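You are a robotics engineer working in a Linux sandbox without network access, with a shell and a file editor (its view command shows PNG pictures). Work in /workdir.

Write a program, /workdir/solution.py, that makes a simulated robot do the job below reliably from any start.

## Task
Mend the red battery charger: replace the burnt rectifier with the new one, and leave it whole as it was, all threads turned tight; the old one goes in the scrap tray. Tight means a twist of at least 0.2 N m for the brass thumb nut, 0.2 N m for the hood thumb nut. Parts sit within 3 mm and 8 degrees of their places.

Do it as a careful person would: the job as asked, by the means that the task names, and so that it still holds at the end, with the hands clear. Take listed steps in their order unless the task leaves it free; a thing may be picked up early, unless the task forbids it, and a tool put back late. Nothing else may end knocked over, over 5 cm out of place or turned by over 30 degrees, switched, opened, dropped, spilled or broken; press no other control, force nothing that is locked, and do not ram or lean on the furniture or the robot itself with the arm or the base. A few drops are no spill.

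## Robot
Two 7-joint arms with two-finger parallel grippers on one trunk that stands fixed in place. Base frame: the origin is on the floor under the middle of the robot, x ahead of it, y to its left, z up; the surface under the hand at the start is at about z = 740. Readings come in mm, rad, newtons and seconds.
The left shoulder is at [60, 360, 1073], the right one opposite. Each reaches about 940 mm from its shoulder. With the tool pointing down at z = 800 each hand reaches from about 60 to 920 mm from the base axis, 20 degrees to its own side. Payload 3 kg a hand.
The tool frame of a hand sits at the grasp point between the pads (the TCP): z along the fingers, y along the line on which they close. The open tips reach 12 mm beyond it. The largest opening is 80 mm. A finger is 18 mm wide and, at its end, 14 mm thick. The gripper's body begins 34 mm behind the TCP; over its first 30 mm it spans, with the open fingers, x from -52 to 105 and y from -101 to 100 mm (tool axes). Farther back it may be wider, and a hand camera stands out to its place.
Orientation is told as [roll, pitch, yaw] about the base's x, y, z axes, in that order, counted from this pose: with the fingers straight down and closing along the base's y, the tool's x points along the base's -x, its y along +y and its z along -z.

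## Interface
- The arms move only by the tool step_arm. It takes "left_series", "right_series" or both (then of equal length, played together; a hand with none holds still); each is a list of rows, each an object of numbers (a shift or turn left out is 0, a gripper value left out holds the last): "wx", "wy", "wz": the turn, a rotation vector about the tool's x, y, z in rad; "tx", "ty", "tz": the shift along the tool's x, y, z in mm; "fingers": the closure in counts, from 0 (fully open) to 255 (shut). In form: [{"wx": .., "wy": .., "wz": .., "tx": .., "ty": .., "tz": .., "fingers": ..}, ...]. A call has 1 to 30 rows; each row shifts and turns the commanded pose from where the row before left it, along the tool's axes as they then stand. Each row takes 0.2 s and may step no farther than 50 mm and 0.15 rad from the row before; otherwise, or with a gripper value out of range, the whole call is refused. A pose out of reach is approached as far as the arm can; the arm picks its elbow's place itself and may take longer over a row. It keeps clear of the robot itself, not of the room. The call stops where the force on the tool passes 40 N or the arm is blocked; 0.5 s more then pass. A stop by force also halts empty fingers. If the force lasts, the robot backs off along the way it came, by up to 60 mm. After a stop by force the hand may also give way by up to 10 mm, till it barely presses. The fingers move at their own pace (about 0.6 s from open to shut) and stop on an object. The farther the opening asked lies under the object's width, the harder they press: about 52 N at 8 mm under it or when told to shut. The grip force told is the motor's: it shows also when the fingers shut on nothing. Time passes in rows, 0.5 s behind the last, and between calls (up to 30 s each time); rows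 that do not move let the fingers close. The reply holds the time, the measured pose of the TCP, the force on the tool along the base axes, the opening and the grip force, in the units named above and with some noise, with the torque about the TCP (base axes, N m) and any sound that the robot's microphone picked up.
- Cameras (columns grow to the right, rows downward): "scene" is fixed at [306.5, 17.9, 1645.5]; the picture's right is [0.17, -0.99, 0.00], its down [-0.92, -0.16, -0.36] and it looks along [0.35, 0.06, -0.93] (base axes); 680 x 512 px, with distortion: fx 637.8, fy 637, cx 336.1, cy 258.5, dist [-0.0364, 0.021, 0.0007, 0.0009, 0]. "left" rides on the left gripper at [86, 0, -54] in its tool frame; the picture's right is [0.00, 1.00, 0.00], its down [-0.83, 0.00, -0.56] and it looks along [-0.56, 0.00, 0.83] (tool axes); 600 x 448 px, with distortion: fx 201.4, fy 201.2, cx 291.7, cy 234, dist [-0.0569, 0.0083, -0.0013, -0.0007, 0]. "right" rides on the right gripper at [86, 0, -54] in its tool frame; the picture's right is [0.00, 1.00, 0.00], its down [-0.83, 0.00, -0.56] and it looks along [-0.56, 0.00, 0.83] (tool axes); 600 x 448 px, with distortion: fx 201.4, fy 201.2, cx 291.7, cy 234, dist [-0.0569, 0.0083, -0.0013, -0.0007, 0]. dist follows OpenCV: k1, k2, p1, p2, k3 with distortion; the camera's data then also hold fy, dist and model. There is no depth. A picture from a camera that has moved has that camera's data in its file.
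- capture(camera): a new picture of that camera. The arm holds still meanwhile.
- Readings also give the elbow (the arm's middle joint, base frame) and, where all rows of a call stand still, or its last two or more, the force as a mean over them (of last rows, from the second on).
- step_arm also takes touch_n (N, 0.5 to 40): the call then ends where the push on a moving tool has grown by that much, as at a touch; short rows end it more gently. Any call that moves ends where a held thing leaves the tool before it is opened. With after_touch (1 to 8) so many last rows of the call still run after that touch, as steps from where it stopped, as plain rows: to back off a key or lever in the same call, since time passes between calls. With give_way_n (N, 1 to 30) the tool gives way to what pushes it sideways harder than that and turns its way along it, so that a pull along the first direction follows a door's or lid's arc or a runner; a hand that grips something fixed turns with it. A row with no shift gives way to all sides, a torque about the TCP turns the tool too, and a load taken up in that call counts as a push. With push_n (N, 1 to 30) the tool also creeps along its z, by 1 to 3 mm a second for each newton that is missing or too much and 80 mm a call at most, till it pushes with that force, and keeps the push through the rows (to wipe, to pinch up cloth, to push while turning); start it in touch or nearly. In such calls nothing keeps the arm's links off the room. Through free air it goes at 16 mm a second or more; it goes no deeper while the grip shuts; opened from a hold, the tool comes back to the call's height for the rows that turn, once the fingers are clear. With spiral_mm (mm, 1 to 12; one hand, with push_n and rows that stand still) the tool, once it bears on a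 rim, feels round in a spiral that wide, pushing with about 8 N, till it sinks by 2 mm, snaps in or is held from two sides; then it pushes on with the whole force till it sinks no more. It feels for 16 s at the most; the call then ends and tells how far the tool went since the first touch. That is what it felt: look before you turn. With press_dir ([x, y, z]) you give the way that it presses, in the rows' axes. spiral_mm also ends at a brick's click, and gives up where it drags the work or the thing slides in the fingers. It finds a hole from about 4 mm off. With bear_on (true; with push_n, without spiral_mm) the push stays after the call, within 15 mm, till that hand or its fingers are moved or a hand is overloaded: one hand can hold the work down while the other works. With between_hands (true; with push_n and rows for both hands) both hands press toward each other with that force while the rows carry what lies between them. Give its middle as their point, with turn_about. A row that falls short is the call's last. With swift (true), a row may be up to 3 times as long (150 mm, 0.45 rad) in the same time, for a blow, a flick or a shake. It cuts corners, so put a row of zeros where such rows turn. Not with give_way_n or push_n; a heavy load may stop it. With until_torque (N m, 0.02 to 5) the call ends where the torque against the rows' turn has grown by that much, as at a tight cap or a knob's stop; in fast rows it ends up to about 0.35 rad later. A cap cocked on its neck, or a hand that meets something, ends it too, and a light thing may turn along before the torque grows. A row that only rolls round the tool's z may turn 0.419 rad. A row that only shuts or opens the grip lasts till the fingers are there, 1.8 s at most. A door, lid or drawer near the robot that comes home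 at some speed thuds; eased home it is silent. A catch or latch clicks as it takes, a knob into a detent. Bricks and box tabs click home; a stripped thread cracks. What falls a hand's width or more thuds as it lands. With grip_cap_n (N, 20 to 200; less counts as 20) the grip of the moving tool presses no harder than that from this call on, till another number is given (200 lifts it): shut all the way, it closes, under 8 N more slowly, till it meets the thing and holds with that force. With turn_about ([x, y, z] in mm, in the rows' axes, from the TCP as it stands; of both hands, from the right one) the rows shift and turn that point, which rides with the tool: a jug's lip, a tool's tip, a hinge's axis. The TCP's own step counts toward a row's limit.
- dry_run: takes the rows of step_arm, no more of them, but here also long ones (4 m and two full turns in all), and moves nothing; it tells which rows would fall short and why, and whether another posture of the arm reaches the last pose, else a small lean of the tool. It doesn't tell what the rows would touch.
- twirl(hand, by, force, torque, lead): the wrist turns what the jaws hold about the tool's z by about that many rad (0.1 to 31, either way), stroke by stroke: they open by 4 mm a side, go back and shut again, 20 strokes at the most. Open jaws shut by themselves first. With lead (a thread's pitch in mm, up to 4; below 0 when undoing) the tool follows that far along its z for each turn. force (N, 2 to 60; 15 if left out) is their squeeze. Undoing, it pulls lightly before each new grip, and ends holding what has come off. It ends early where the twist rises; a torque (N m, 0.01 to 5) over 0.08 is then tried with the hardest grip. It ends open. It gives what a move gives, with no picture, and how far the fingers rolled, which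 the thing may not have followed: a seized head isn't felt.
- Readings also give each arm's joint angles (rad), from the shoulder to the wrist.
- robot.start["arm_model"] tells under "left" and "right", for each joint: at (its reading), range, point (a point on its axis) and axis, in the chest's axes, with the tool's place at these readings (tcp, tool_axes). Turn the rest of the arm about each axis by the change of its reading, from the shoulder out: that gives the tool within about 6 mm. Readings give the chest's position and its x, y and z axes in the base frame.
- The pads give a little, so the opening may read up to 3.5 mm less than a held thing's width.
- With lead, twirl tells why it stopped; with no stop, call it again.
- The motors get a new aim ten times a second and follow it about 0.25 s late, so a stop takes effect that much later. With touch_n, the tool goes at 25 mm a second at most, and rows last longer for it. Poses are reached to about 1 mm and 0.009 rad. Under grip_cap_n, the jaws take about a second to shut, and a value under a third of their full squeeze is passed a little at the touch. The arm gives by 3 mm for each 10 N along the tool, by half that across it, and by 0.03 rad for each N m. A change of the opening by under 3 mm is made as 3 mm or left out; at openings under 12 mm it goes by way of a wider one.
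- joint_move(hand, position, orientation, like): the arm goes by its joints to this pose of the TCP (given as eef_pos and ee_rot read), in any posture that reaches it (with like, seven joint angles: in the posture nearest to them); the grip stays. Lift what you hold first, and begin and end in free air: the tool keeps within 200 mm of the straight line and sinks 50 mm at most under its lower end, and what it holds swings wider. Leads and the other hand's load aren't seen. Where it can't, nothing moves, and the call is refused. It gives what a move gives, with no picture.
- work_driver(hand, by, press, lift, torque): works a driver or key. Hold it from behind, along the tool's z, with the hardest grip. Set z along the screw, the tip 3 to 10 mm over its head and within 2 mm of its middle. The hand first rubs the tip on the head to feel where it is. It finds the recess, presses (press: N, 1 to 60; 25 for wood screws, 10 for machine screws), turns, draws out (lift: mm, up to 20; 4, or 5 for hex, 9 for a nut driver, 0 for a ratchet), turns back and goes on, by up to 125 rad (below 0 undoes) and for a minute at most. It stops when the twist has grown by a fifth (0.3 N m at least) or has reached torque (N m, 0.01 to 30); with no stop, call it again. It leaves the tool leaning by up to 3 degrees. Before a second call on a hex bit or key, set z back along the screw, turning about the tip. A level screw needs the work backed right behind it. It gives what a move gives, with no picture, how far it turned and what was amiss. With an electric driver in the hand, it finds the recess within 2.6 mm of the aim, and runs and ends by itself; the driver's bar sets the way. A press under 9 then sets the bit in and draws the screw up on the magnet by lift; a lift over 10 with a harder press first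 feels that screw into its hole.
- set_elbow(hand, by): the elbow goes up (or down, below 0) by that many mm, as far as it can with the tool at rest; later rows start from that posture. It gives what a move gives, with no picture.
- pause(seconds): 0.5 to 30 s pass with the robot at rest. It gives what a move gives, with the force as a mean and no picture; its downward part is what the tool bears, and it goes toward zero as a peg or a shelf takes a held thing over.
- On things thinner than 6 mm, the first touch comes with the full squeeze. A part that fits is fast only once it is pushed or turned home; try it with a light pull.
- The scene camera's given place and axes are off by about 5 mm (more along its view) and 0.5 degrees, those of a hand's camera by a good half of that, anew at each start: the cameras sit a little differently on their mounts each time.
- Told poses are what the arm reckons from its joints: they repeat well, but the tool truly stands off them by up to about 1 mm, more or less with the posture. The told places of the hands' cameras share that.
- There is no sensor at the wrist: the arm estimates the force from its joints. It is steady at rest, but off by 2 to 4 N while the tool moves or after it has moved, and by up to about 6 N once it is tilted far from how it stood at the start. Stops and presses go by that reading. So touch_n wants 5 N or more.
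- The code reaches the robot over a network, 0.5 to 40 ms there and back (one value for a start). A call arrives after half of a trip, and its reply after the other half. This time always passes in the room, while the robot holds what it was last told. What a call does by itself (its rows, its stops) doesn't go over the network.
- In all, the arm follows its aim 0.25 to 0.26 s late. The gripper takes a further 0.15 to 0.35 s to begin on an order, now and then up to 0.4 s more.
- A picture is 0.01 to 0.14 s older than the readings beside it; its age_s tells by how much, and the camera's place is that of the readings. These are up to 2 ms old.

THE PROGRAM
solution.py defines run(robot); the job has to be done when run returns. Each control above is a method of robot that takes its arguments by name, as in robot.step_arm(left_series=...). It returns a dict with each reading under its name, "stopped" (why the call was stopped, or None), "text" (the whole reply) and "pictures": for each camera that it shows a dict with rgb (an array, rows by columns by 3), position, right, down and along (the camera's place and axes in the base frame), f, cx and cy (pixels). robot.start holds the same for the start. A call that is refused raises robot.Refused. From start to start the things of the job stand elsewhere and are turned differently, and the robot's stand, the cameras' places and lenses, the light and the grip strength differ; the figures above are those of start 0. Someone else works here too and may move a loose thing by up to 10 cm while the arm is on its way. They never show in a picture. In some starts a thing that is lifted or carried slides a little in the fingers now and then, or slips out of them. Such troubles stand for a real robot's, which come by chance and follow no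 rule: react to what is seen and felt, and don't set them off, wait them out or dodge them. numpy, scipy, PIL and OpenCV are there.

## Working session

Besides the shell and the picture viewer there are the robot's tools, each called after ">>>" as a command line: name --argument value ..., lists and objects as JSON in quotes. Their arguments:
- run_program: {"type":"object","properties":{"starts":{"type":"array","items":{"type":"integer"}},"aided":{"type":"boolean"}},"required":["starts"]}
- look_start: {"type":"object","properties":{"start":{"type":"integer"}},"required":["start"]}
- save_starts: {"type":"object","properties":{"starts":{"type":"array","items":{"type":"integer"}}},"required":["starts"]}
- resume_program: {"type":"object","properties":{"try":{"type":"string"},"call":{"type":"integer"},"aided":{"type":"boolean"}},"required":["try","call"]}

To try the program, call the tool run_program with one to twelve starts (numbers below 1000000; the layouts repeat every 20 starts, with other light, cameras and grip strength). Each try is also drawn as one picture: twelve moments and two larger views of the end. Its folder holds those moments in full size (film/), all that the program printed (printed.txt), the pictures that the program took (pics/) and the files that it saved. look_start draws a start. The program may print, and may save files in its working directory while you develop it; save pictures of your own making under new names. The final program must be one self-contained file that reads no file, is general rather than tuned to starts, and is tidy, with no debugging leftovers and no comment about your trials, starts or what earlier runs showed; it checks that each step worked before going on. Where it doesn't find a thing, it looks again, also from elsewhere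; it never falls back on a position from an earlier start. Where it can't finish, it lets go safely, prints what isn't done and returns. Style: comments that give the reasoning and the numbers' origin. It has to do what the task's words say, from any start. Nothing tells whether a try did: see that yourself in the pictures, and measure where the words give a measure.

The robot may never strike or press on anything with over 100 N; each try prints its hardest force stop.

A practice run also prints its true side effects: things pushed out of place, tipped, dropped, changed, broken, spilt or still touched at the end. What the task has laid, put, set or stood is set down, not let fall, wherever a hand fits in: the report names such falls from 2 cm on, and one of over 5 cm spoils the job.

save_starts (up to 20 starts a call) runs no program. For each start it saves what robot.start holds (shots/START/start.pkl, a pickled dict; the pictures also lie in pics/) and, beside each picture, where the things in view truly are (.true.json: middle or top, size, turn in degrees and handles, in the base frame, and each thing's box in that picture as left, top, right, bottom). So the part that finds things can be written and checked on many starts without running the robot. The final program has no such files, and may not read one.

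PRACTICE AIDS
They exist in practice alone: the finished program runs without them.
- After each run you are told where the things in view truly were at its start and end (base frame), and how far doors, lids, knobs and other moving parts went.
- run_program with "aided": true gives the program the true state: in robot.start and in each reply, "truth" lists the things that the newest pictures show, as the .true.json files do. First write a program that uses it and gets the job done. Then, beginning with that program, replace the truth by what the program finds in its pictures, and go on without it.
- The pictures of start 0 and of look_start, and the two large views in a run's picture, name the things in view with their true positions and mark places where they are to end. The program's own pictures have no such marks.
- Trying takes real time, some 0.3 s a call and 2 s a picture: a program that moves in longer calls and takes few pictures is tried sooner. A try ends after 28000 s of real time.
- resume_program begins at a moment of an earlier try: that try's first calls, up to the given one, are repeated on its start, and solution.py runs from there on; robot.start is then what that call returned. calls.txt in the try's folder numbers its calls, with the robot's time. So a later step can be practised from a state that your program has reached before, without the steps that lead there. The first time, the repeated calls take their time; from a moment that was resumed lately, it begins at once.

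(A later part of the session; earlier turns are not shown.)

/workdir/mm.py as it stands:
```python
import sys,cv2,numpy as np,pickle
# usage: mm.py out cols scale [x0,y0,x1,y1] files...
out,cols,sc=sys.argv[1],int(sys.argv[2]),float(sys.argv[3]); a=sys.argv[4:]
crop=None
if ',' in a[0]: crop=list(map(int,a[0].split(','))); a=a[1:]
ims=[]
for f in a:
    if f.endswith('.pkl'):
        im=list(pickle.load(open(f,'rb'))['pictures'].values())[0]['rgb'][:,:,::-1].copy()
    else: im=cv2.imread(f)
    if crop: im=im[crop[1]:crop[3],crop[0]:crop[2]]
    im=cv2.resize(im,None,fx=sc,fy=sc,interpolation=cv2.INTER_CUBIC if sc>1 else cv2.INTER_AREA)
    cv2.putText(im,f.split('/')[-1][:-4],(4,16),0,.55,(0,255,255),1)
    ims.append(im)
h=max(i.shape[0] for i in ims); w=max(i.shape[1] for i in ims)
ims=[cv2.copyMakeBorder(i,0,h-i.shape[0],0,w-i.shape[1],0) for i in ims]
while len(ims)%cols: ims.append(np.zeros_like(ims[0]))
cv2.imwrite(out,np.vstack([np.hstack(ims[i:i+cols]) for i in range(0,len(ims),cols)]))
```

```bash
cd /workdir; ls runs/019_start20 | grep -v pkl; cat runs/019_start20/printed.txt | head; cat > dev/sl.sh <<'E'
#!/bin/bash
# short log
grep -v '   \. [rl] \|comes_along = False\|PRINT done' $1/log.txt | sed 's/LOOK \(v[0-9]*\).*/LOOK \1/' | cut -c1-150
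E
chmod +x dev/sl.sh; dev/sl.sh runs/019_start20 | awk '/STEP 9/,0' | grep -v LOOK
```

```text
calls.txt
film
film.png
log.txt
pics
printed.txt
solution.py
the heat sink slipped out of the fingers
steps done 20 real 1355 s
[ 208  413.8] === STEP 9
[ 208  413.8] > bring heat sink park
[ 208  413.8] > take heat sink False
[ 212  417.7] < find_charger = True [671.9 121.2 740.3] y-0.8 t0.0
[ 212  417.7] < recognise heat sink = ([671.6  85.8 810.8] y-0.8 t0.0, 0.42) 
[ 216  422.9] > park heat sink
[ 216  422.9] < free_spot heat sink = [513.2 -99.8 761. ] y89.5 t0.0 
[ 216  422.9] > set_down heat sink [513.2 -99.8 761. ] y89.5 t0.0
[ 223  436.2] < park heat sink = True 
[ 223  436.2] === STEP 10
[ 223  436.2] > bring burnt rectifier scrap
[ 223  436.2] > take burnt rectifier False
[ 227  441.0] < find_charger = True [672.1 121.1 740.3] y-0.4 t0.0
[ 227  441.0] < recognise burnt rectifier = ([671.5  84.2 795.3] y-0.8 t0.0, 0.62) 
[ 234  448.6] > scrap burnt rectifier
[ 239  453.7] < find_tray = True [621.  -63.6 769.3] y0.3 t0.0
[ 239  453.7] > set_down burnt rectifier [620.6 -64.9 777.8] y88.8 t0.0
[ 244  461.1] < scrap burnt rectifier = True 
[ 244  461.1] === STEP 11
[ 244  461.1] > bring new rectifier mount
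[ 244  461.1] > take new rectifier True
[ 248  465.2] < recognise new rectifier = ([722.3 -64.4 767.3] y0.1 t0.0, 0.72) 
[ 255  472.6] > mount new rectifier
[ 260  477.4] < find_charger = True [671.8 121.4 740.3] y-0.7 t0.0
[ 260  477.4] < check_grip new rectifier = 0.01 [ 0.5  0.4 10.6] y90.1 t0.6 world [670.9  84.6 862.8] y-0.4 t0.6
[ 266  485.3] < recognise new rectifier = ([671.9  85.  795.3] y-1.0 t0.0, 0.68) 
[ 266  485.3] < mount new rectifier = True 
[ 266  485.3] === STEP 12
[ 266  485.3] > bring heat sink mount
[ 266  485.3] > take heat sink True
[ 270  491.8] < recognise heat sink = ([ 513.1 -100.   749.8] y-0.8 t0.0, 0.71) 
[ 277  499.1] > mount heat sink
[ 279  501.6] PRINT the heat sink slipped out of the fingers
[ 279  501.6] > search heat sink [ 513.  -100.8  836.4]
[ 285  506.3] < recognise heat sink = ([ 533.3 -106.3  749.5] y-0.0 t0.0, 0.76) 
[ 285  506.3] > take heat sink True
[ 289  513.7] < recognise heat sink = ([ 532.9 -106.4  749.5] y-0.0 t0.0, 0.75) 
[ 296  521.1] > mount heat sink
[ 301  526.5] < find_charger = True [671.9 121.5 740.3] y-0.7 t0.0
[ 301  526.5] < check_grip heat sink = 0.00 [-0.4  0.3 12. ] y90.0 t0.1 world [670.9  86.  866.7] y-0.5 t0.2
[ 309  535.1] < recognise heat sink = ([671.9  85.6 810.8] y-0.6 t0.0, 0.55) 
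[ 309  535.1] < mount heat sink = True 
[ 309  535.1] === STEP 13
[ 309  535.1] > bring brass nut mount
[ 309  535.1] > take brass nut True
[ 314  541.2] < recognise brass nut = ([513.2 -41.1 747.3] y90.0 t0.0, 0.81) 
[ 317  545.4] > mount brass nut
[ 322  550.6] < find_charger = True [672.3 121.  740.3] y-0.5 t0.0
[ 322  550.6] < check_grip brass nut = 0.00 [0.  0.2 7.8] y60.0 t0.1 world [671.6  86.2 864.1] y119.4 t0.4
[ 329  557.5] < recognise brass nut = ([671.8  85.3 832.3] y119.4 t0.0, 0.76) 
[ 329  557.5] < mount brass nut = True 
[ 329  557.5] === STEP 14
[ 329  557.5] > tighten brass nut
[ 332  559.0] < find_charger = True [672.2 121.1 740.3] y-0.6 t0.0
[ 332  559.0] < recognise brass nut = ([672.1  85.3 832.3] y-0.6 t0.0, 0.76) 
[ 338  564.5] < centre_on brass nut = [672.1  85.3 834.8] y179.5 t0.0 
[ 368  655.4] < snug = False 
[ 373  663.0] < snug = False 
[ 378  669.6] < snug = True 
[ 380  672.0] === STEP 15
[ 380  672.0] > bring hood mount
[ 380  672.0] > take hood True
[ 384  675.8] < recognise hood = ([413.2 137.9 820.3] y-0.0 t0.0, 0.61) 
[ 391  683.4] > mount hood
[ 395  688.1] < check_grip hood = 0.00 [ 0.4  0.2 31.8] y90.0 t0.1 world [672.6 120.4 943.9] y-1.0 t0.2
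[ 404  700.1] < recognise hood = ([672.3 121.3 839.3] y-0.4 t0.0, 0.70) 
[ 404  700.1] < mount hood = True 
[ 404  700.1] === STEP 16
[ 404  700.1] > bring hood nut mount
[ 404  700.1] > take hood nut True
[ 410  712.0] < match_camera = None table 740.3 mount [-5.7  4.4 -0.6  0.   0.   0. ]
[ 413  716.7] < recognise hood nut = ([513.1 191.1 747.3] y-35.6 t0.0, 0.63) 
[ 420  723.9] > mount hood nut
[ 424  728.0] < find_charger = True [673.  121.8 740.3] y-0.4 t0.0
[ 424  728.0] < check_grip hood nut = 0.70 [-11.7   0.   17.8] y0.3 t40.1 world [642.1 184.7 872.5] y-34.5 t40.2
[ 424  728.0] > park hood nut
[ 424  728.0] < free_spot hood nut = [503.4 196.7 765.1] y-34.2 t0.0 
[ 424  728.0] > set_down hood nut [503.4 196.7 765.1] y-34.2 t0.0
[ 429  736.5] < park hood nut = True 
[ 429  736.5] < mount hood nut = False 
[ 429  736.5] > take hood nut True
[ 433  741.1] < recognise hood nut = ([504.8 198.  747.3] y-34.4 t0.0, 0.59) 
[ 440  747.9] > mount hood nut
[ 444  751.9] < find_charger = True [673.1 125.4 740.3] y-0.5 t0.0
[ 444  751.9] < check_grip hood nut = 0.00 [0.4 0.  7.4] y-0.2 t0.1 world [632.3 191.4 883.9] y-34.0 t0.2
[ 456  769.1] < recognise hood nut = ([631.5 192.9 851.3] y-33.4 t0.0, 0.63) 
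[ 456  769.1] < mount hood nut = True 
[ 456  769.1] === STEP 17
[ 456  769.1] > tighten hood nut
[ 462  781.3] < find_charger = True [671.9 121.3 740.3] y-0.3 t0.0
[ 462  781.3] < recognise hood nut = ([630.5 191.3 851.3] y-0.3 t0.0, 0.63) 
[ 468  786.9] < centre_on hood nut = [630.5 191.3 853.6] y143.9 t0.0 
[ 477  796.4] < snug = False 
[ 506  878.5] < snug = False 
[ 516  891.2] < snug = True 
[ 518  893.6] === STEP 18
[ 518  893.6] > bring hood nut mount
[ 518  893.6] > take hood nut True
[ 521  897.8] < recognise hood nut = ([514.2  10.3 747.3] y54.7 t0.0, 0.60) 
[ 527  903.9] > mount hood nut
[ 531  908.6] < find_charger = True [673.4 121.8 740.3] y-0.5 t0.0
[ 531  908.6] < check_grip hood nut = 0.01 [0.4 0.1 7.5] y90.0 t0.3 world [715.4  51.2 883.2] y54.7 t0.3
[ 541  921.8] < recognise hood nut = ([713.6  49.6 851.3] y53.8 t0.0, 0.69) 
[ 541  921.8] < mount hood nut = True 
[ 541  921.8] === STEP 19
[ 541  921.8] > tighten hood nut
[ 544  923.3] < find_charger = True [672.7 121.  740.3] y-0.6 t0.0
[ 544  923.3] < recognise hood nut = ([712.7  50.  851.3] y-0.6 t0.0, 0.63) 
[ 550  928.8] < centre_on hood nut = [712.7  50.  853.6] y144.0 t0.0 
[ 559  938.2] < snug = False 
[ 594 1031.0] < snug = True 
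[ 598 1039.2] PRINT steps done 20 real 1355 s
```

View /workdir/runs/019_start20/film.png

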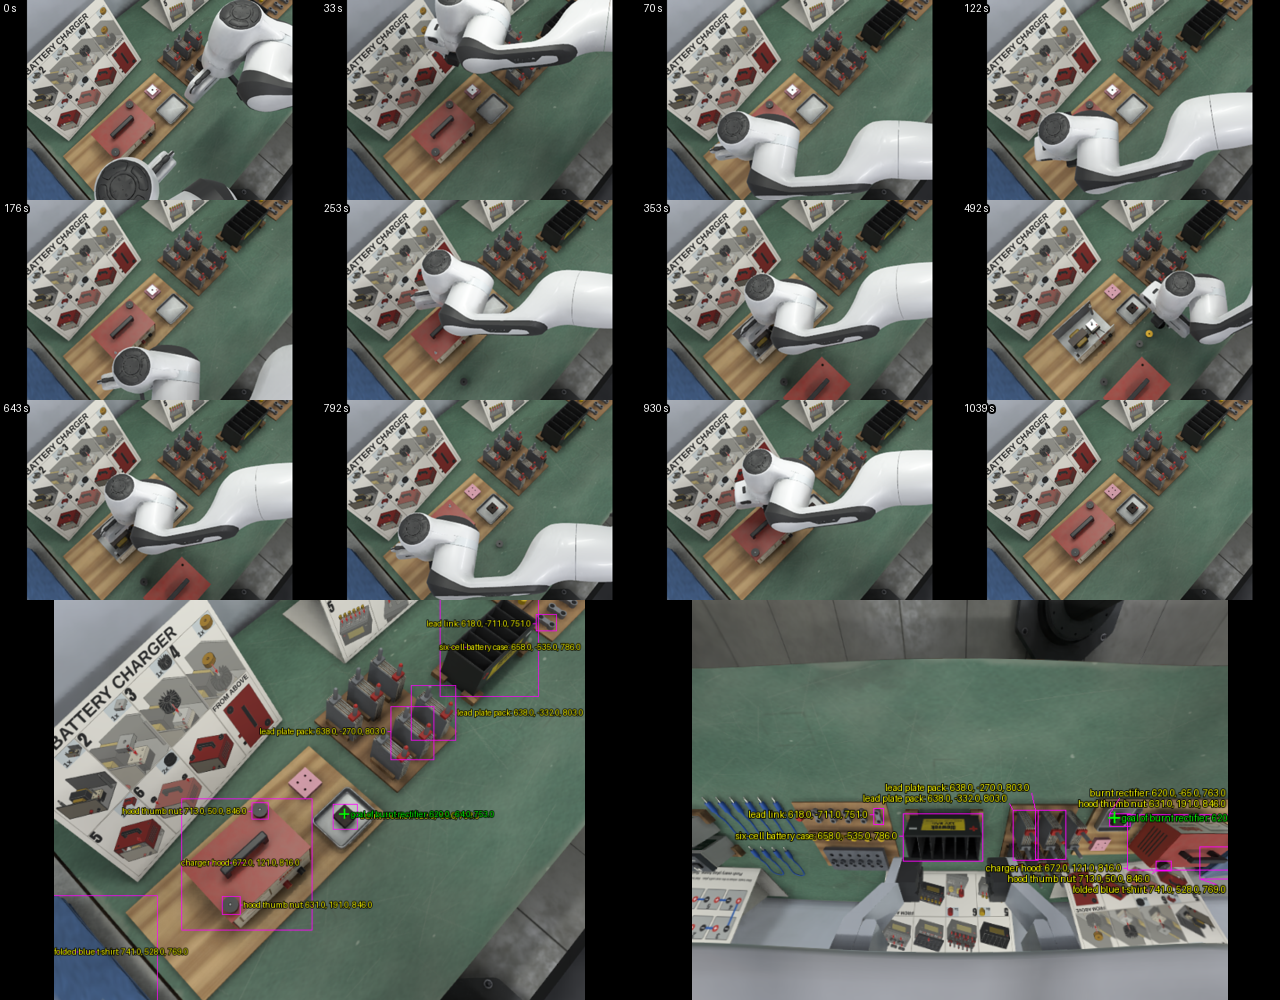

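```bash
cd /workdir; for s in 21 23 25; do echo "#### $s"; dev/sl.sh runs/019_start$s | grep -v 'LOOK\|> bring\|> set_down\|= True $\|free_spot\|centre_on\|> mount\|> park\|> undo\|> tighten' | cut -c1-135; done
```

```text
#### 21
[   0    0.0] === STEP 0
[   3    5.2] < measure = False 
[  14   21.5] < measure = False 
[  30   39.3] < measure = False 
[  46   55.5] < find_tray = True [572.4 -65.3 770.6] y0.2 t0.0
[  46   55.5] < recognise new rectifier = ([674.1 -64.  768.6] y0.6 t0.0, 0.50) 
[  46   55.5] < recognise new rectifier = ([815.4  -2.7 768.6] y152.6 t0.0, 0.09) 
[  46   55.5] < recognise new rectifier = ([791.3  23.  768.6] y22.0 t0.0, 0.13) 
[  46   55.5] < recognise new rectifier = ([629.8 404.5 768.6] y3.2 t0.0, 0.18) 
[  50   65.9] < feel_table = None table 740.9 mount [-0.6  2.8  0.7  1.8  2.1 -1.3]
[  50   65.9] === STEP 1
[  53   68.6] < find_charger = True [622.  120.9 740.9] y0.2 t0.0
[  53   68.6] < recognise hood nut = ([580.7 190.7 846.9] y0.2 t0.0, 0.63) 
[  91  162.4] === STEP 2
[  98  177.1] === STEP 3
[ 101  180.1] < find_charger = True [621.2 122.  740.9] y0.7 t0.0
[ 101  180.1] < recognise hood nut = ([663.5  52.2 846.9] y0.7 t0.0, 0.66) 
[ 137  274.4] === STEP 4
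[ 144  287.3] === STEP 5
[ 144  287.3] > take hood False
[ 147  290.6] < find_charger = True [621.4 120.6 740.9] y0.8 t0.0
[ 147  290.6] < recognise hood = ([621.3 120.6 839.9] y0.8 t0.0, 0.61) 
[ 161  310.4] === STEP 6
[ 164  313.2] < find_charger = True [622.7 121.1 740.9] y0.6 t0.0
[ 164  313.2] < recognise brass nut = ([622.7  84.3 827.9] y0.6 t0.0, 0.71) 
[ 164  313.2] < recognise brass nut = ([621.8 152.9 827.9] y-179.4 t0.0, 0.08) 
[ 164  313.2] === STEP 7
[ 168  316.4] < find_charger = True [621.5 121.6 740.9] y0.6 t0.0
[ 168  316.4] < recognise brass nut = ([621.5  85.6 827.9] y0.6 t0.0, 0.68) 
[ 203  402.7] === STEP 8
[ 210  415.9] === STEP 9
[ 210  415.9] > take heat sink False
[ 214  420.0] < find_charger = True [621.3 122.2 740.9] y0.4 t0.0
[ 214  420.0] < recognise heat sink = ([621.7  86.8 811.4] y0.4 t0.0, 0.43) 
[ 227  439.7] === STEP 10
[ 227  439.7] > take burnt rectifier False
[ 231  444.2] < find_charger = True [621.4 122.  740.9] y0.5 t0.0
[ 231  444.2] < recognise burnt rectifier = ([621.7  85.6 795.9] y0.8 t0.0, 0.63) 
[ 238  451.3] > scrap burnt rectifier
[ 243  456.6] < find_tray = True [571.1 -63.1 769.9] y0.8 t0.0
[ 248  464.0] === STEP 11
[ 248  464.0] > take new rectifier True
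[ 252  468.1] < recognise new rectifier = ([672.5 -63.9 767.9] y0.5 t0.0, 0.78) 
[ 261  478.0] < find_charger = True [621.3 122.  740.9] y0.5 t0.0
[ 261  478.0] < check_grip new rectifier = 0.02 [-1.2  0.2 10. ] y89.8 t0.9 world [622.1  86.  863.4] y0.7 t0.7
[ 267  486.1] < recognise new rectifier = ([621.5  85.4 795.9] y-0.3 t0.0, 0.66) 
[ 267  486.1] === STEP 12
[ 267  486.1] > take heat sink True
[ 271  491.2] < recognise heat sink = ([ 473.6 -100.6  750.4] y0.3 t0.0, 0.64) 
[ 283  504.0] < find_charger = True [621.3 122.1 740.9] y0.4 t0.0
[ 283  504.0] < check_grip heat sink = 0.01 [ 0.9  0.2 11.8] y90.3 t0.5 world [620.6  86.1 867.1] y0.2 t0.6
[ 289  511.5] < recognise heat sink = ([621.8  87.7 811.4] y0.2 t0.0, 0.62) 
[ 289  511.5] === STEP 13
[ 289  511.5] > take brass nut True
[ 294  517.6] < recognise brass nut = ([463.7 -40.6 747.9] y92.6 t0.0, 0.80) 
[ 305  528.9] < find_charger = True [621.8 121.8 740.9] y0.6 t0.0
[ 305  528.9] < check_grip brass nut = 0.00 [1.3 0.1 7.8] y60.2 t0.2 world [621.9  85.5 864.7] y122.3 t0.3
[ 314  537.4] < recognise brass nut = ([622.6  86.  832.9] y122.2 t0.0, 0.71) 
[ 314  537.4] === STEP 14
[ 317  538.8] < find_charger = True [621.8 121.7 740.9] y0.6 t0.0
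[ 317  538.8] < recognise brass nut = ([622.2  86.  832.9] y0.6 t0.0, 0.69) 
[ 349  613.3] < snug = False 
[ 356  631.9] < snug = False 
[ 372  655.5] < snug = False 
[ 380  666.7] === STEP 15
[ 380  666.7] > take hood True
[ 383  669.5] < recognise hood = ([363.2 122.  820.9] y1.2 t0.0, 0.82) 
[ 394  682.3] < check_grip hood = 0.01 [ 0.6  0.3 29.2] y89.6 t0.4 world [621.4 121.2 947.1] y1.3 t0.3
[ 403  695.3] < recognise hood = ([622.4 122.2 839.9] y0.8 t0.0, 0.67) 
[ 403  695.3] === STEP 16
[ 403  695.3] > take hood nut True
[ 407  702.7] < recognise hood nut = ([462.7 190.6 747.9] y-35.1 t0.0, 0.75) 
[ 418  713.5] < find_charger = True [620.6 123.5 740.9] y0.5 t0.0
[ 418  713.5] < check_grip hood nut = 0.01 [0.4 0.2 7.4] y-0.0 t0.3 world [578.2 191.2 885.4] y-35.1 t0.3
[ 427  721.7] < recognise hood nut = ([579.6 191.7 851.9] y-35.1 t0.0, 0.77) 
[ 427  721.7] === STEP 17
[ 430  724.5] < find_charger = True [622.6 122.6 740.9] y1.1 t0.0
[ 430  724.5] < recognise hood nut = ([579.3 191.9 851.9] y1.1 t0.0, 0.36) 
[ 481  831.9] === STEP 18
[ 481  831.9] > take hood nut True
[ 484  836.0] < recognise hood nut = ([464.7  11.5 747.9] y54.9 t0.0, 0.60) 
[ 493  845.7] < find_charger = True [621.4 123.3 740.9] y0.9 t0.0
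[ 493  845.7] < check_grip hood nut = 0.01 [-0.4  0.   7.3] y90.1 t0.5 world [666.8  53.5 883.7] y55.5 t0.5
[ 502  857.3] < recognise hood nut = ([663.6  52.  851.9] y55.3 t0.0, 0.68) 
[ 502  857.3] === STEP 19
[ 505  858.8] < find_charger = True [621.2 122.2 740.9] y0.6 t0.0
[ 505  858.8] < recognise hood nut = ([663.5  52.  851.9] y0.6 t0.0, 0.67) 
[ 525  902.6] < snug = False 
[ 542  953.9] < snug = False 
[ 547  963.1] < snug = False 
[ 558  979.4] PRINT steps done 20 real 1341 s
#### 23
[   0    0.0] === STEP 0
[  15   13.6] < find_tray = True [ 570.  -115.2  770.3] y-0.1 t0.0
[  15   13.6] < recognise new rectifier = ([ 672.4 -114.5  768.3] y0.3 t0.0, 0.58) 
[  15   13.6] < recognise new rectifier = ([910.5 167.3 768.3] y105.1 t0.0, 0.17) 
[  15   13.6] < recognise new rectifier = ([857.9 -44.8 768.3] y142.7 t0.0, 0.13) 
[  15   13.6] < recognise new rectifier = ([630.5 356.1 768.3] y10.7 t0.0, 0.16) 
[  20   25.8] < feel_table = None table 740.5 mount [-0.1  0.9  0.8  0.5 -3.4  0. ]
[  20   25.8] === STEP 1
[  24   30.7] < find_charger = True [622.9  69.7 740.5] y0.1 t0.0
[  24   30.7] < recognise hood nut = ([581.3 139.4 846.5] y0.1 t0.0, 0.52) 
[  62  122.3] === STEP 2
[  69  133.2] === STEP 3
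[  73  138.4] < find_charger = True [622.4  69.9 740.5] y0.1 t0.0
[  73  138.4] < recognise hood nut = ([664.9  -0.2 846.5] y0.1 t0.0, 0.56) 
[ 110  229.4] === STEP 4
[ 117  240.7] === STEP 5
[ 117  240.7] > take hood False
[ 120  244.2] < find_charger = True [623.4  70.1 740.5] y-0.1 t0.0
[ 120  244.2] < recognise hood = ([623.4  70.1 839.5] y-0.2 t0.0, 0.70) 
[ 133  263.0] === STEP 6
[ 136  265.7] < find_charger = True [622.8  69.8 740.5] y-0.0 t0.0
[ 136  265.7] < recognise brass nut = ([622.7  34.8 827.5] y-0.0 t0.0, 0.63) 
[ 136  265.7] < recognise brass nut = ([623.  105.1 827.5] y180.0 t0.0, 0.06) 
[ 136  265.7] === STEP 7
[ 140  269.4] < find_charger = True [623.4  69.4 740.5] y0.0 t0.0
[ 140  269.4] < recognise brass nut = ([623.5  33.7 827.5] y0.0 t0.0, 0.67) 
[ 184  379.1] === STEP 8
[ 191  390.6] === STEP 9
[ 191  390.6] > take heat sink False
[ 196  396.1] < find_charger = True [623.6  69.  740.5] y-0.0 t0.0
[ 196  396.1] < recognise heat sink = ([623.6  32.9 811. ] y-0.0 t0.0, 0.31) 
[ 210  415.1] === STEP 10
[ 210  415.1] > take burnt rectifier False
[ 214  419.6] < find_charger = True [623.8  69.  740.5] y0.0 t0.0
[ 214  419.6] < recognise burnt rectifier = ([623.7  34.  795.5] y0.1 t0.0, 0.73) 
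[ 221  426.6] > scrap burnt rectifier
[ 226  431.7] < find_tray = True [ 572.1 -115.7  769.5] y-0.1 t0.0
[ 231  438.9] === STEP 11
[ 231  438.9] > take new rectifier True
[ 237  451.8] < match_camera = None table 740.5 mount [-2.5  1.2 -5.1  0.   0.   0. ]
[ 240  455.3] < recognise new rectifier = ([ 674.1 -115.8  767.5] y0.6 t0.0, 0.72) 
[ 252  467.4] < find_charger = True [623.7  69.3 740.5] y0.2 t0.0
[ 252  467.4] < check_grip new rectifier = 0.01 [-2.7 -0.2 14.2] y90.8 t0.3 world [623.1  35.  861.4] y-0.6 t0.4
[ 259  475.7] < recognise new rectifier = ([623.9  31.6 795.5] y0.4 t0.0, 0.69) 
[ 259  475.7] === STEP 12
[ 259  475.7] > take heat sink True
[ 265  490.4] < recognise heat sink = ([ 461.6 -139.   750. ] y-0.3 t0.0, 0.47) 
[ 277  503.1] < find_charger = True [623.8  69.  740.5] y0.1 t0.0
[ 277  503.1] < check_grip heat sink = 0.02 [ 0.2 -0.  11.4] y-89.6 t1.3 world [624.1  33.  867.1] y-0.5 t1.4
[ 284  510.9] < recognise heat sink = ([623.8  33.8 811. ] y-0.5 t0.0, 0.35) 
[ 284  510.9] === STEP 13
[ 284  510.9] > take brass nut True
[ 289  518.7] < recognise brass nut = ([474.2 -80.2 747.5] y8.3 t0.0, 0.80) 
[ 301  530.6] < find_charger = True [624.2  68.9 740.5] y0.1 t0.0
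[ 301  530.6] < check_grip brass nut = 0.02 [1.  0.  8.1] y179.7 t0.9 world [623.4  32.9 864.5] y8.7 t1.1
[ 307  536.5] < recognise brass nut = ([624.3  33.2 832.5] y8.2 t0.0, 0.77) 
[ 307  536.5] === STEP 14
[ 312  540.7] < find_charger = True [622.7  69.2 740.5] y-0.4 t0.0
[ 312  540.7] < recognise brass nut = ([622.4  33.1 832.5] y-0.4 t0.0, 0.79) 
[ 335  561.6] < snug = False 
[ 347  580.9] < snug = False 
[ 360  616.2] < snug = False 
[ 365  623.3] < snug = False 
[ 382  670.6] === STEP 15
[ 382  670.6] > take hood True
[ 385  673.3] < recognise hood = ([361.5 122.4 820.5] y2.1 t0.0, 0.06) 
[ 385  673.3] > search hood [362.  119.7 820.5]
[ 391  678.3] < recognise hood = ([438.1 147.1 820. ] y2.7 t0.0, 0.61) 
[ 391  678.3] < recognise hood = ([434.2 229.1 820. ] y2.8 t0.0, 0.16) 
[ 391  678.3] < recognise hood = ([442.2  57.8 820. ] y2.6 t0.0, 0.14) 
[ 395  683.6] < recognise hood = ([437.7 147.1 820. ] y2.6 t0.0, 0.69) 
[ 407  696.1] < check_grip hood = 0.00 [-0.  -0.2 28.5] y-89.9 t0.2 world [621.6  68.9 947. ] y0.3 t0.1
[ 413  706.5] < recognise hood = ([622.8  69.  839.5] y-0.2 t0.0, 0.71) 
[ 413  706.5] === STEP 16
[ 413  706.5] > take hood nut True
[ 416  711.1] < recognise hood nut = ([462.  140.8 747.5] y-35.7 t0.0, 0.73) 
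[ 423  719.0] < find_charger = True [620.9  69.  740.5] y-0.6 t0.0
[ 423  719.0] < check_grip hood nut = 0.01 [ 1.  -0.   7.3] y-0.1 t0.6 world [580.6 139.2 883.6] y-35.7 t0.7
[ 431  729.3] < recognise hood nut = ([580.6 139.8 851.5] y-36.2 t0.0, 0.75) 
[ 431  729.3] === STEP 17
[ 434  730.8] < find_charger = True [621.   69.2 740.5] y-0.5 t0.0
[ 434  730.8] < recognise hood nut = ([580.6 139.9 851.5] y-0.5 t0.0, 0.73) 
[ 461  760.8] < snug = False 
[ 474  796.0] < snug = False 
[ 479  804.5] < snug = False 
[ 492  838.6] < snug = False 
[ 503  859.8] < snug = False 
[ 510  868.4] < snug = False 
[ 517  876.6] < snug = False 
[ 522  883.0] < snug = False 
[ 531  893.8] === STEP 18
[ 531  893.8] > take hood nut True
[ 534  897.9] < recognise hood nut = ([452.6   0.2 747.5] y-35.5 t0.0, 0.73) 
[ 545  909.2] < find_charger = True [622.2  70.  740.5] y-0.5 t0.0
[ 545  909.2] < check_grip hood nut = 0.01 [0.7 0.1 7.5] y-0.2 t0.6 world [662.9   0.3 882.2] y-35.5 t0.7
[ 555  923.3] < recognise hood nut = ([662.3  -0.7 851.5] y-35.3 t0.0, 0.72) 
[ 555  923.3] === STEP 19
[ 558  924.7] < find_charger = True [622.3  69.6 740.5] y-0.3 t0.0
[ 558  924.7] < recognise hood nut = ([662.4  -0.9 851.5] y-0.3 t0.0, 0.75) 
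[ 580  945.5] < snug = False 
[ 589  963.8] < snug = False 
[ 594  972.1] < snug = False 
[ 602  983.5] < snug = False 
[ 610  994.7] < snug = False 
[ 644 1071.4] PRINT steps done 20 real 1503 s
#### 25
[   0    0.0] === STEP 0
[  16   15.4] < find_tray = True [671.5 -14.6 769. ] y0.2 t0.0
[  16   15.4] < recognise new rectifier = ([773.1 -14.1 767. ] y0.1 t0.0, 0.58) 
[  16   15.4] < recognise new rectifier = ([958.8  33.6 767. ] y141.8 t0.0, 0.13) 
[  16   15.4] < recognise new rectifier = ([618.9 453.9 767. ] y5.7 t0.0, 0.20) 
[  16   15.4] < recognise new rectifier = ([957.2 336.9 767. ] y18.6 t0.0, 0.18) 
[  21   28.1] < feel_table = None table 740.1 mount [-1.5  2.2 -0.1 -7.4 -2.  -0.2]
[  21   28.1] === STEP 1
[  25   33.1] < find_charger = True [722.5 170.  740.1] y0.3 t0.0
[  25   33.1] < recognise hood nut = ([680.4 239.6 846.1] y0.3 t0.0, 0.58) 
[  62  125.3] === STEP 2
[  69  136.3] === STEP 3
[  73  141.5] < find_charger = True [722.2 169.6 740.1] y0.5 t0.0
[  73  141.5] < recognise hood nut = ([765.2  99.8 846.1] y0.5 t0.0, 0.51) 
[ 109  234.7] === STEP 4
[ 116  247.6] === STEP 5
[ 116  247.6] > take hood False
[ 120  252.8] < find_charger = True [722.7 169.9 740.1] y0.6 t0.0
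[ 120  252.8] < recognise hood = ([722.7 169.9 839.1] y0.6 t0.0, 0.61) 
[ 134  272.4] === STEP 6
[ 137  275.2] < find_charger = True [723.  169.7 740.1] y0.6 t0.0
[ 137  275.2] < recognise brass nut = ([723.2 134.9 827.1] y0.6 t0.0, 0.58) 
[ 137  275.2] < recognise brass nut = ([722.6 205.7 827.1] y-179.4 t0.0, 0.06) 
[ 137  275.2] === STEP 7
[ 141  278.5] < find_charger = True [723.5 169.  740.1] y0.7 t0.0
[ 141  278.5] < recognise brass nut = ([723.8 133.5 827.1] y0.7 t0.0, 0.62) 
[ 179  372.0] === STEP 8
[ 186  383.8] === STEP 9
[ 186  383.8] > take heat sink False
[ 191  389.4] < find_charger = True [723.3 169.  740.1] y0.6 t0.0
[ 191  389.4] < recognise heat sink = ([723.5 132.7 810.6] y0.6 t0.0, 0.36) 
[ 205  412.3] === STEP 10
[ 205  412.3] > take burnt rectifier False
[ 210  419.1] < find_charger = True [722.9 169.  740.1] y0.5 t0.0
[ 210  419.1] < recognise burnt rectifier = ([723.1 133.8 795.1] y0.6 t0.0, 0.67) 
[ 213  423.6] > scrap burnt rectifier
[ 218  428.9] < find_tray = True [672.  -15.7 769.1] y0.3 t0.0
[ 223  436.6] === STEP 11
[ 223  436.6] > take new rectifier True
[ 223  436.6] PRINT stopped: the new rectifier lies where the fingers cannot get at it
[ 223  436.6] PRINT not done: plug in the new rectifier; put back the heat sink; put on the brass nut; tighten the brass nut; put back 
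[ 223  436.6] PRINT steps done 11 real 606 s
```

```bash
cd /workdir; sed -n '/\[ 277 /,/\[ 280 /p;/\[ 418 /,/\[ 430 /p' runs/019_start20/log.txt | cut -c1-330; python mm.py tmp/a.png 2 1.3 runs/019_start20/v0424.pkl runs/019_start20/v0444.pkl runs/019_start21/v0003.pkl runs/019_start21/v0014.pkl; head -30 runs/019_start21/log.txt | cut -c1-160
```

```text
[ 277  499.1]    . r 2  [513.1, -100.5, 761.0] [0.003, -0.004, 1.558] F [0.6, 0.5, 0.8] Tz 0.21 w 41.0 j7 -0.775  
[ 277  499.1] > mount heat sink
[ 278  500.5]    . r 4  [512.8, -100.2, 779.0] [0.003, -0.004, 1.558] F [-0.1, 1.2, -1.7] Tz 0.09 w 41.0 j7 -0.792  
[ 279  501.6]    . r 5  [513.1, -101.3, 847.6] [0.009, 0.0, 1.557] F [-0.2, 0.9, -0.9] Tz 0.2 w 16.5 j7 -0.873 STOP stopped in row 4 (right hand): the held thing left the tool; the commanded pose is now the measured one 
[ 279  501.6] PRINT the heat sink slipped out of the fingers
[ 279  501.6] > search heat sink [ 513.  -100.8  836.4]
[ 280  503.1]    . r 5  [512.6, -101.0, 970.3] [0.007, 0.0, 1.559] F [0.1, 1.0, -1.1] Tz 0.08 w 0.0 j7 -1.016  
[ 418  720.9]    . l 1  [513.4, 190.4, 770.8] [0.0, -0.002, -0.613] F [-1.1, 0.3, 0.7] Tz 0.09 w 36.6 j7 -0.497  
[ 419  722.4]    . l 5 {'touch_n': 6} [513.1, 190.4, 753.9] [0.0, 0.0, -0.614] F [0.5, -1.7, -0.6] Tz -0.04 w 36.6 j7 -0.513  
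[ 420  723.9]    . l 2  [513.4, 190.9, 754.4] [0.0, 0.0, -0.614] F [0.1, -1.0, -0.5] Tz -0.1 w 23.4 j7 -0.515  
[ 420  723.9] > mount hood nut
[ 421  725.2]    . l 4  [513.4, 191.3, 772.3] [0.0, 0.0, -0.614] F [1.2, -0.5, -0.1] Tz -0.2 w 23.4 j7 -0.492  
[ 422  726.7]    . l 5  [513.2, 191.2, 889.8] [0.0, 0.002, -0.614] F [-0.7, -1.3, 0.5] Tz 0.08 w 23.4 j7 -0.319  
[ 423  728.0]    . l 3  [632.3, 191.3, 890.3] [0.002, -0.002, -0.597] F [-0.8, -1.2, -1.1] Tz 0.04 w 23.4 j7 -0.457  
[ 424  728.0] LOOK v0424 new 672,86,790 y-1 t0 | hood 672,121,816 y-1 t0 | hood nut 632,193,883 y-12 t0 | hood nut 514,10,747 y77 t0 | burnt 620,-65,763 y-1 t0 | chassis 666,121,801 y-1 t0 | repair board 672,101,750 y0 t0 | scrap tray 620,-64,759 y0 t0
[ 424  728.0] < find_charger = True [673.  121.8 740.3] y-0.4 t0.0
[ 424  728.0] < check_grip hood nut = 0.70 [-11.7   0.   17.8] y0.3 t40.1 world [642.1 184.7 872.5] y-34.5 t40.2
[ 424  728.0] > park hood nut
[ 424  728.0] < free_spot hood nut = [503.4 196.7 765.1] y-34.2 t0.0 
[ 424  728.0] > set_down hood nut [503.4 196.7 765.1] y-34.2 t0.0
[ 425  729.3]    . l 3  [503.4, 195.4, 890.7] [-0.002, -0.002, -0.597] F [1.7, -1.2, 0.7] Tz 0.08 w 23.2 j7 -0.297  
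[ 426  732.0]    . l 11  [503.8, 196.2, 790.2] [-0.002, 0.0, -0.595] F [0.9, -0.3, 0.6] Tz 0.21 w 23.2 j7 -0.485  
[ 427  734.1]    . l 8 {'touch_n': 6} [503.6, 196.5, 759.3] [-0.002, 0.0, -0.595] F [0.5, -1.5, -0.1] Tz 0.12 w 23.2 j7 -0.525  
[ 428  735.2]    . l 1  [503.6, 196.5, 759.3] [-0.002, 0.0, -0.595] F [0.5, -1.5, 0.0] Tz 0.13 w 37.1 j7 -0.525  
[ 429  736.5]    . l 4  [503.9, 196.4, 804.0] [-0.001, 0.0, -0.597] F [1.3, 0.2, -0.9] Tz -0.05 w 37.1 j7 -0.456  
[ 429  736.5] < park hood nut = True 
[ 429  736.5] < mount hood nut = False 
[ 429  736.5] > take hood nut True
[ 430  737.9]    . l 4  [503.8, 196.4, 890.5] [-0.001, 0.0, -0.597] F [1.5, -1.6, -1.6] Tz -0.13 w 37.1 j7 -0.298  
[   0    0.0] === STEP 0
[   1    3.4]    . r 8  [420.1, -509.3, 1079.4] [0.0, -0.002, 0.0] F [1.9, 0.4, 0.7] Tz 0.07 w 80.0 j7 -0.262  
[   2    5.2]    . l 6  [432.5, 126.8, 1009.8] [0.002, -0.004, 0.002] F [1.3, 1.6, -0.6] Tz 0.08 w 80.0 j7 0.496  
[   3    5.2] LOOK v0003 new 673,-65,762 y0 t0 | hood 623,120,816 y0 t0 | hood nut 581,190,846 y0 t0 | hood nut 665,50,846 y0 t0 | chassis 617,120,801 y0 t0 | r
[   3    5.2] < measure = False 
[   4    6.3]    . l 2  [432.6, 126.9, 1040.4] [0.0, -0.002, 0.002] F [0.9, 2.3, -0.1] Tz 0.03 w 80.0 j7 0.485  
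[   5    7.2]    . l 2  [499.9, 159.6, 1040.3] [-0.002, 0.001, 0.0] F [1.6, 2.2, -1.2] Tz 0.05 w 80.0 j7 0.394  
[   6    7.2] LOOK v0006 new 673,-65,762 y0 t0 | hood 623,120,816 y0 t0 | hood nut 581,190,846 y0 t0 | hood nut 665,50,846 y0 t0 | chassis 617,120,801 y0 t0 | r
[   7   10.3]    . l 9  [420.0, 508.8, 1079.6] [0.0, -0.002, 0.002] F [1.9, 2.6, -0.1] Tz -0.03 w 80.0 j7 -0.271  
[   8   13.4]    . r 9  [499.8, -161.0, 1040.1] [0.002, -0.002, -0.002] F [2.9, 1.1, 0.7] Tz 0.01 w 80.0 j7 0.396  
[   9   13.4] LOOK v0009 new 673,-65,762 y0 t0 | hood 623,120,816 y0 t0 | hood nut 581,190,846 y0 t0 | hood nut 665,50,846 y0 t0 | scrap tray 571,-65,759 y0 t0 
[  10   16.5]    . r 9  [420.2, -509.4, 1080.0] [0.0, -0.002, 0.0] F [2.3, 2.1, 1.1] Tz -0.04 w 80.0 j7 -0.269  
[  12   18.4]    . r 1  [419.2, -510.0, 1080.2] [0.0, -0.002, -0.002] F [2.5, 2.5, 1.3] Tz 0.06 w 80.0 j7 -0.271  
[  13   21.5]    . l 9  [432.1, 122.8, 1009.3] [0.0, -0.002, 0.002] F [1.1, 2.0, -0.1] Tz 0.09 w 80.0 j7 0.49  
[  14   21.5] LOOK v0014 new 673,-65,762 y0 t0 | hood 623,120,816 y0 t0 | hood nut 581,190,846 y0 t0 | hood nut 665,50,846 y0 t0 | chassis 617,120,801 y0 t0 | r
[  14   21.5] < measure = False 
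[  15   24.0]    . l 9  [419.2, 510.1, 1080.3] [-0.003, -0.002, 0.0] F [2.1, 2.3, 0.1] Tz 0.05 w 80.0 j7 -0.281  
[  16   27.7]    . r 12  [601.0, -6.9, 1010.3] [0.0, -0.002, -0.002] F [0.6, 0.7, -0.1] Tz 0.1 w 80.0 j7 0.646  
[  17   27.7] LOOK v0017 new 673,-65,762 y0 t0 | hood 623,120,816 y0 t0 | hood nut 581,190,846 y0 t0 | hood nut 665,50,846 y0 t0 | scrap tray 571,-65,759 y0 t0 
[  18   31.0]    . r 9  [601.1, -5.5, 1009.8] [0.004, 0.002, -2.63] F [3.2, 1.9, 1.9] Tz 0.07 w 80.0 j7 -2.847  
[  19   32.4]    . r 4  [757.1, -28.5, 950.1] [0.002, 0.0, -2.63] F [2.0, 0.4, -0.2] Tz 0.04 w 80.0 j7 -3.012  
[  20   33.1]    . r 1  [757.0, -28.4, 940.6] [0.0, 0.002, -2.63] F [0.8, 2.6, 2.5] Tz 0.18 w 80.0 j7 -3.011  
[  21   33.1] LOOK v0021 new 673,-65,762 y0 t0 | hood 623,120,816 y0 t0 | hood nut 581,190,846 y0 t0 | hood nut 665,50,846 y0 t0 | chassis 617,120,801 y0 t0 | s
[  22   34.5]    . r 4  [756.6, -28.6, 940.2] [-0.002, -0.005, 2.096] F [1.2, 1.4, -1.6] Tz 0.07 w 80.0 j7 -1.532  
[  23   35.2]    . r 1  [756.5, -28.5, 940.3] [0.0, -0.005, 2.107] F [1.2, 1.1, -1.1] Tz 0.06 w 80.0 j7 -1.541  
[  24   35.2] LOOK v0024 new 673,-65,762 y0 t0 | hood 623,120,816 y0 t0 | hood nut 581,190,846 y0 t0 | hood nut 665,50,846 y0 t0 | chassis 617,120,801 y0 t0 | s
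[  25   36.6]    . r 4  [757.2, -28.7, 940.2] [0.0, -0.002, 0.547] F [0.2, -0.2, 1.2] Tz 0.05 w 80.0 j7 -0.063  
[  26   37.3]    . r 1  [757.1, -28.5, 940.3] [0.0, -0.002, 0.555] F [0.0, 0.0, 1.2] Tz 0.13 w 80.0 j7 -0.072  
[  27   37.3] LOOK v0027 new 673,-65,762 y0 t0 | hood 623,120,816 y0 t0 | hood nut 581,190,846 y0 t0 | hood nut 665,50,846 y0 t0 | chassis 617,120,801 y0 t0 | s
[  28   38.6]    . r 4  [756.9, -28.6, 940.4] [0.0, 0.003, -1.002] F [2.1, 2.3, 0.5] Tz -0.05 w 80.0 j7 1.401  
```

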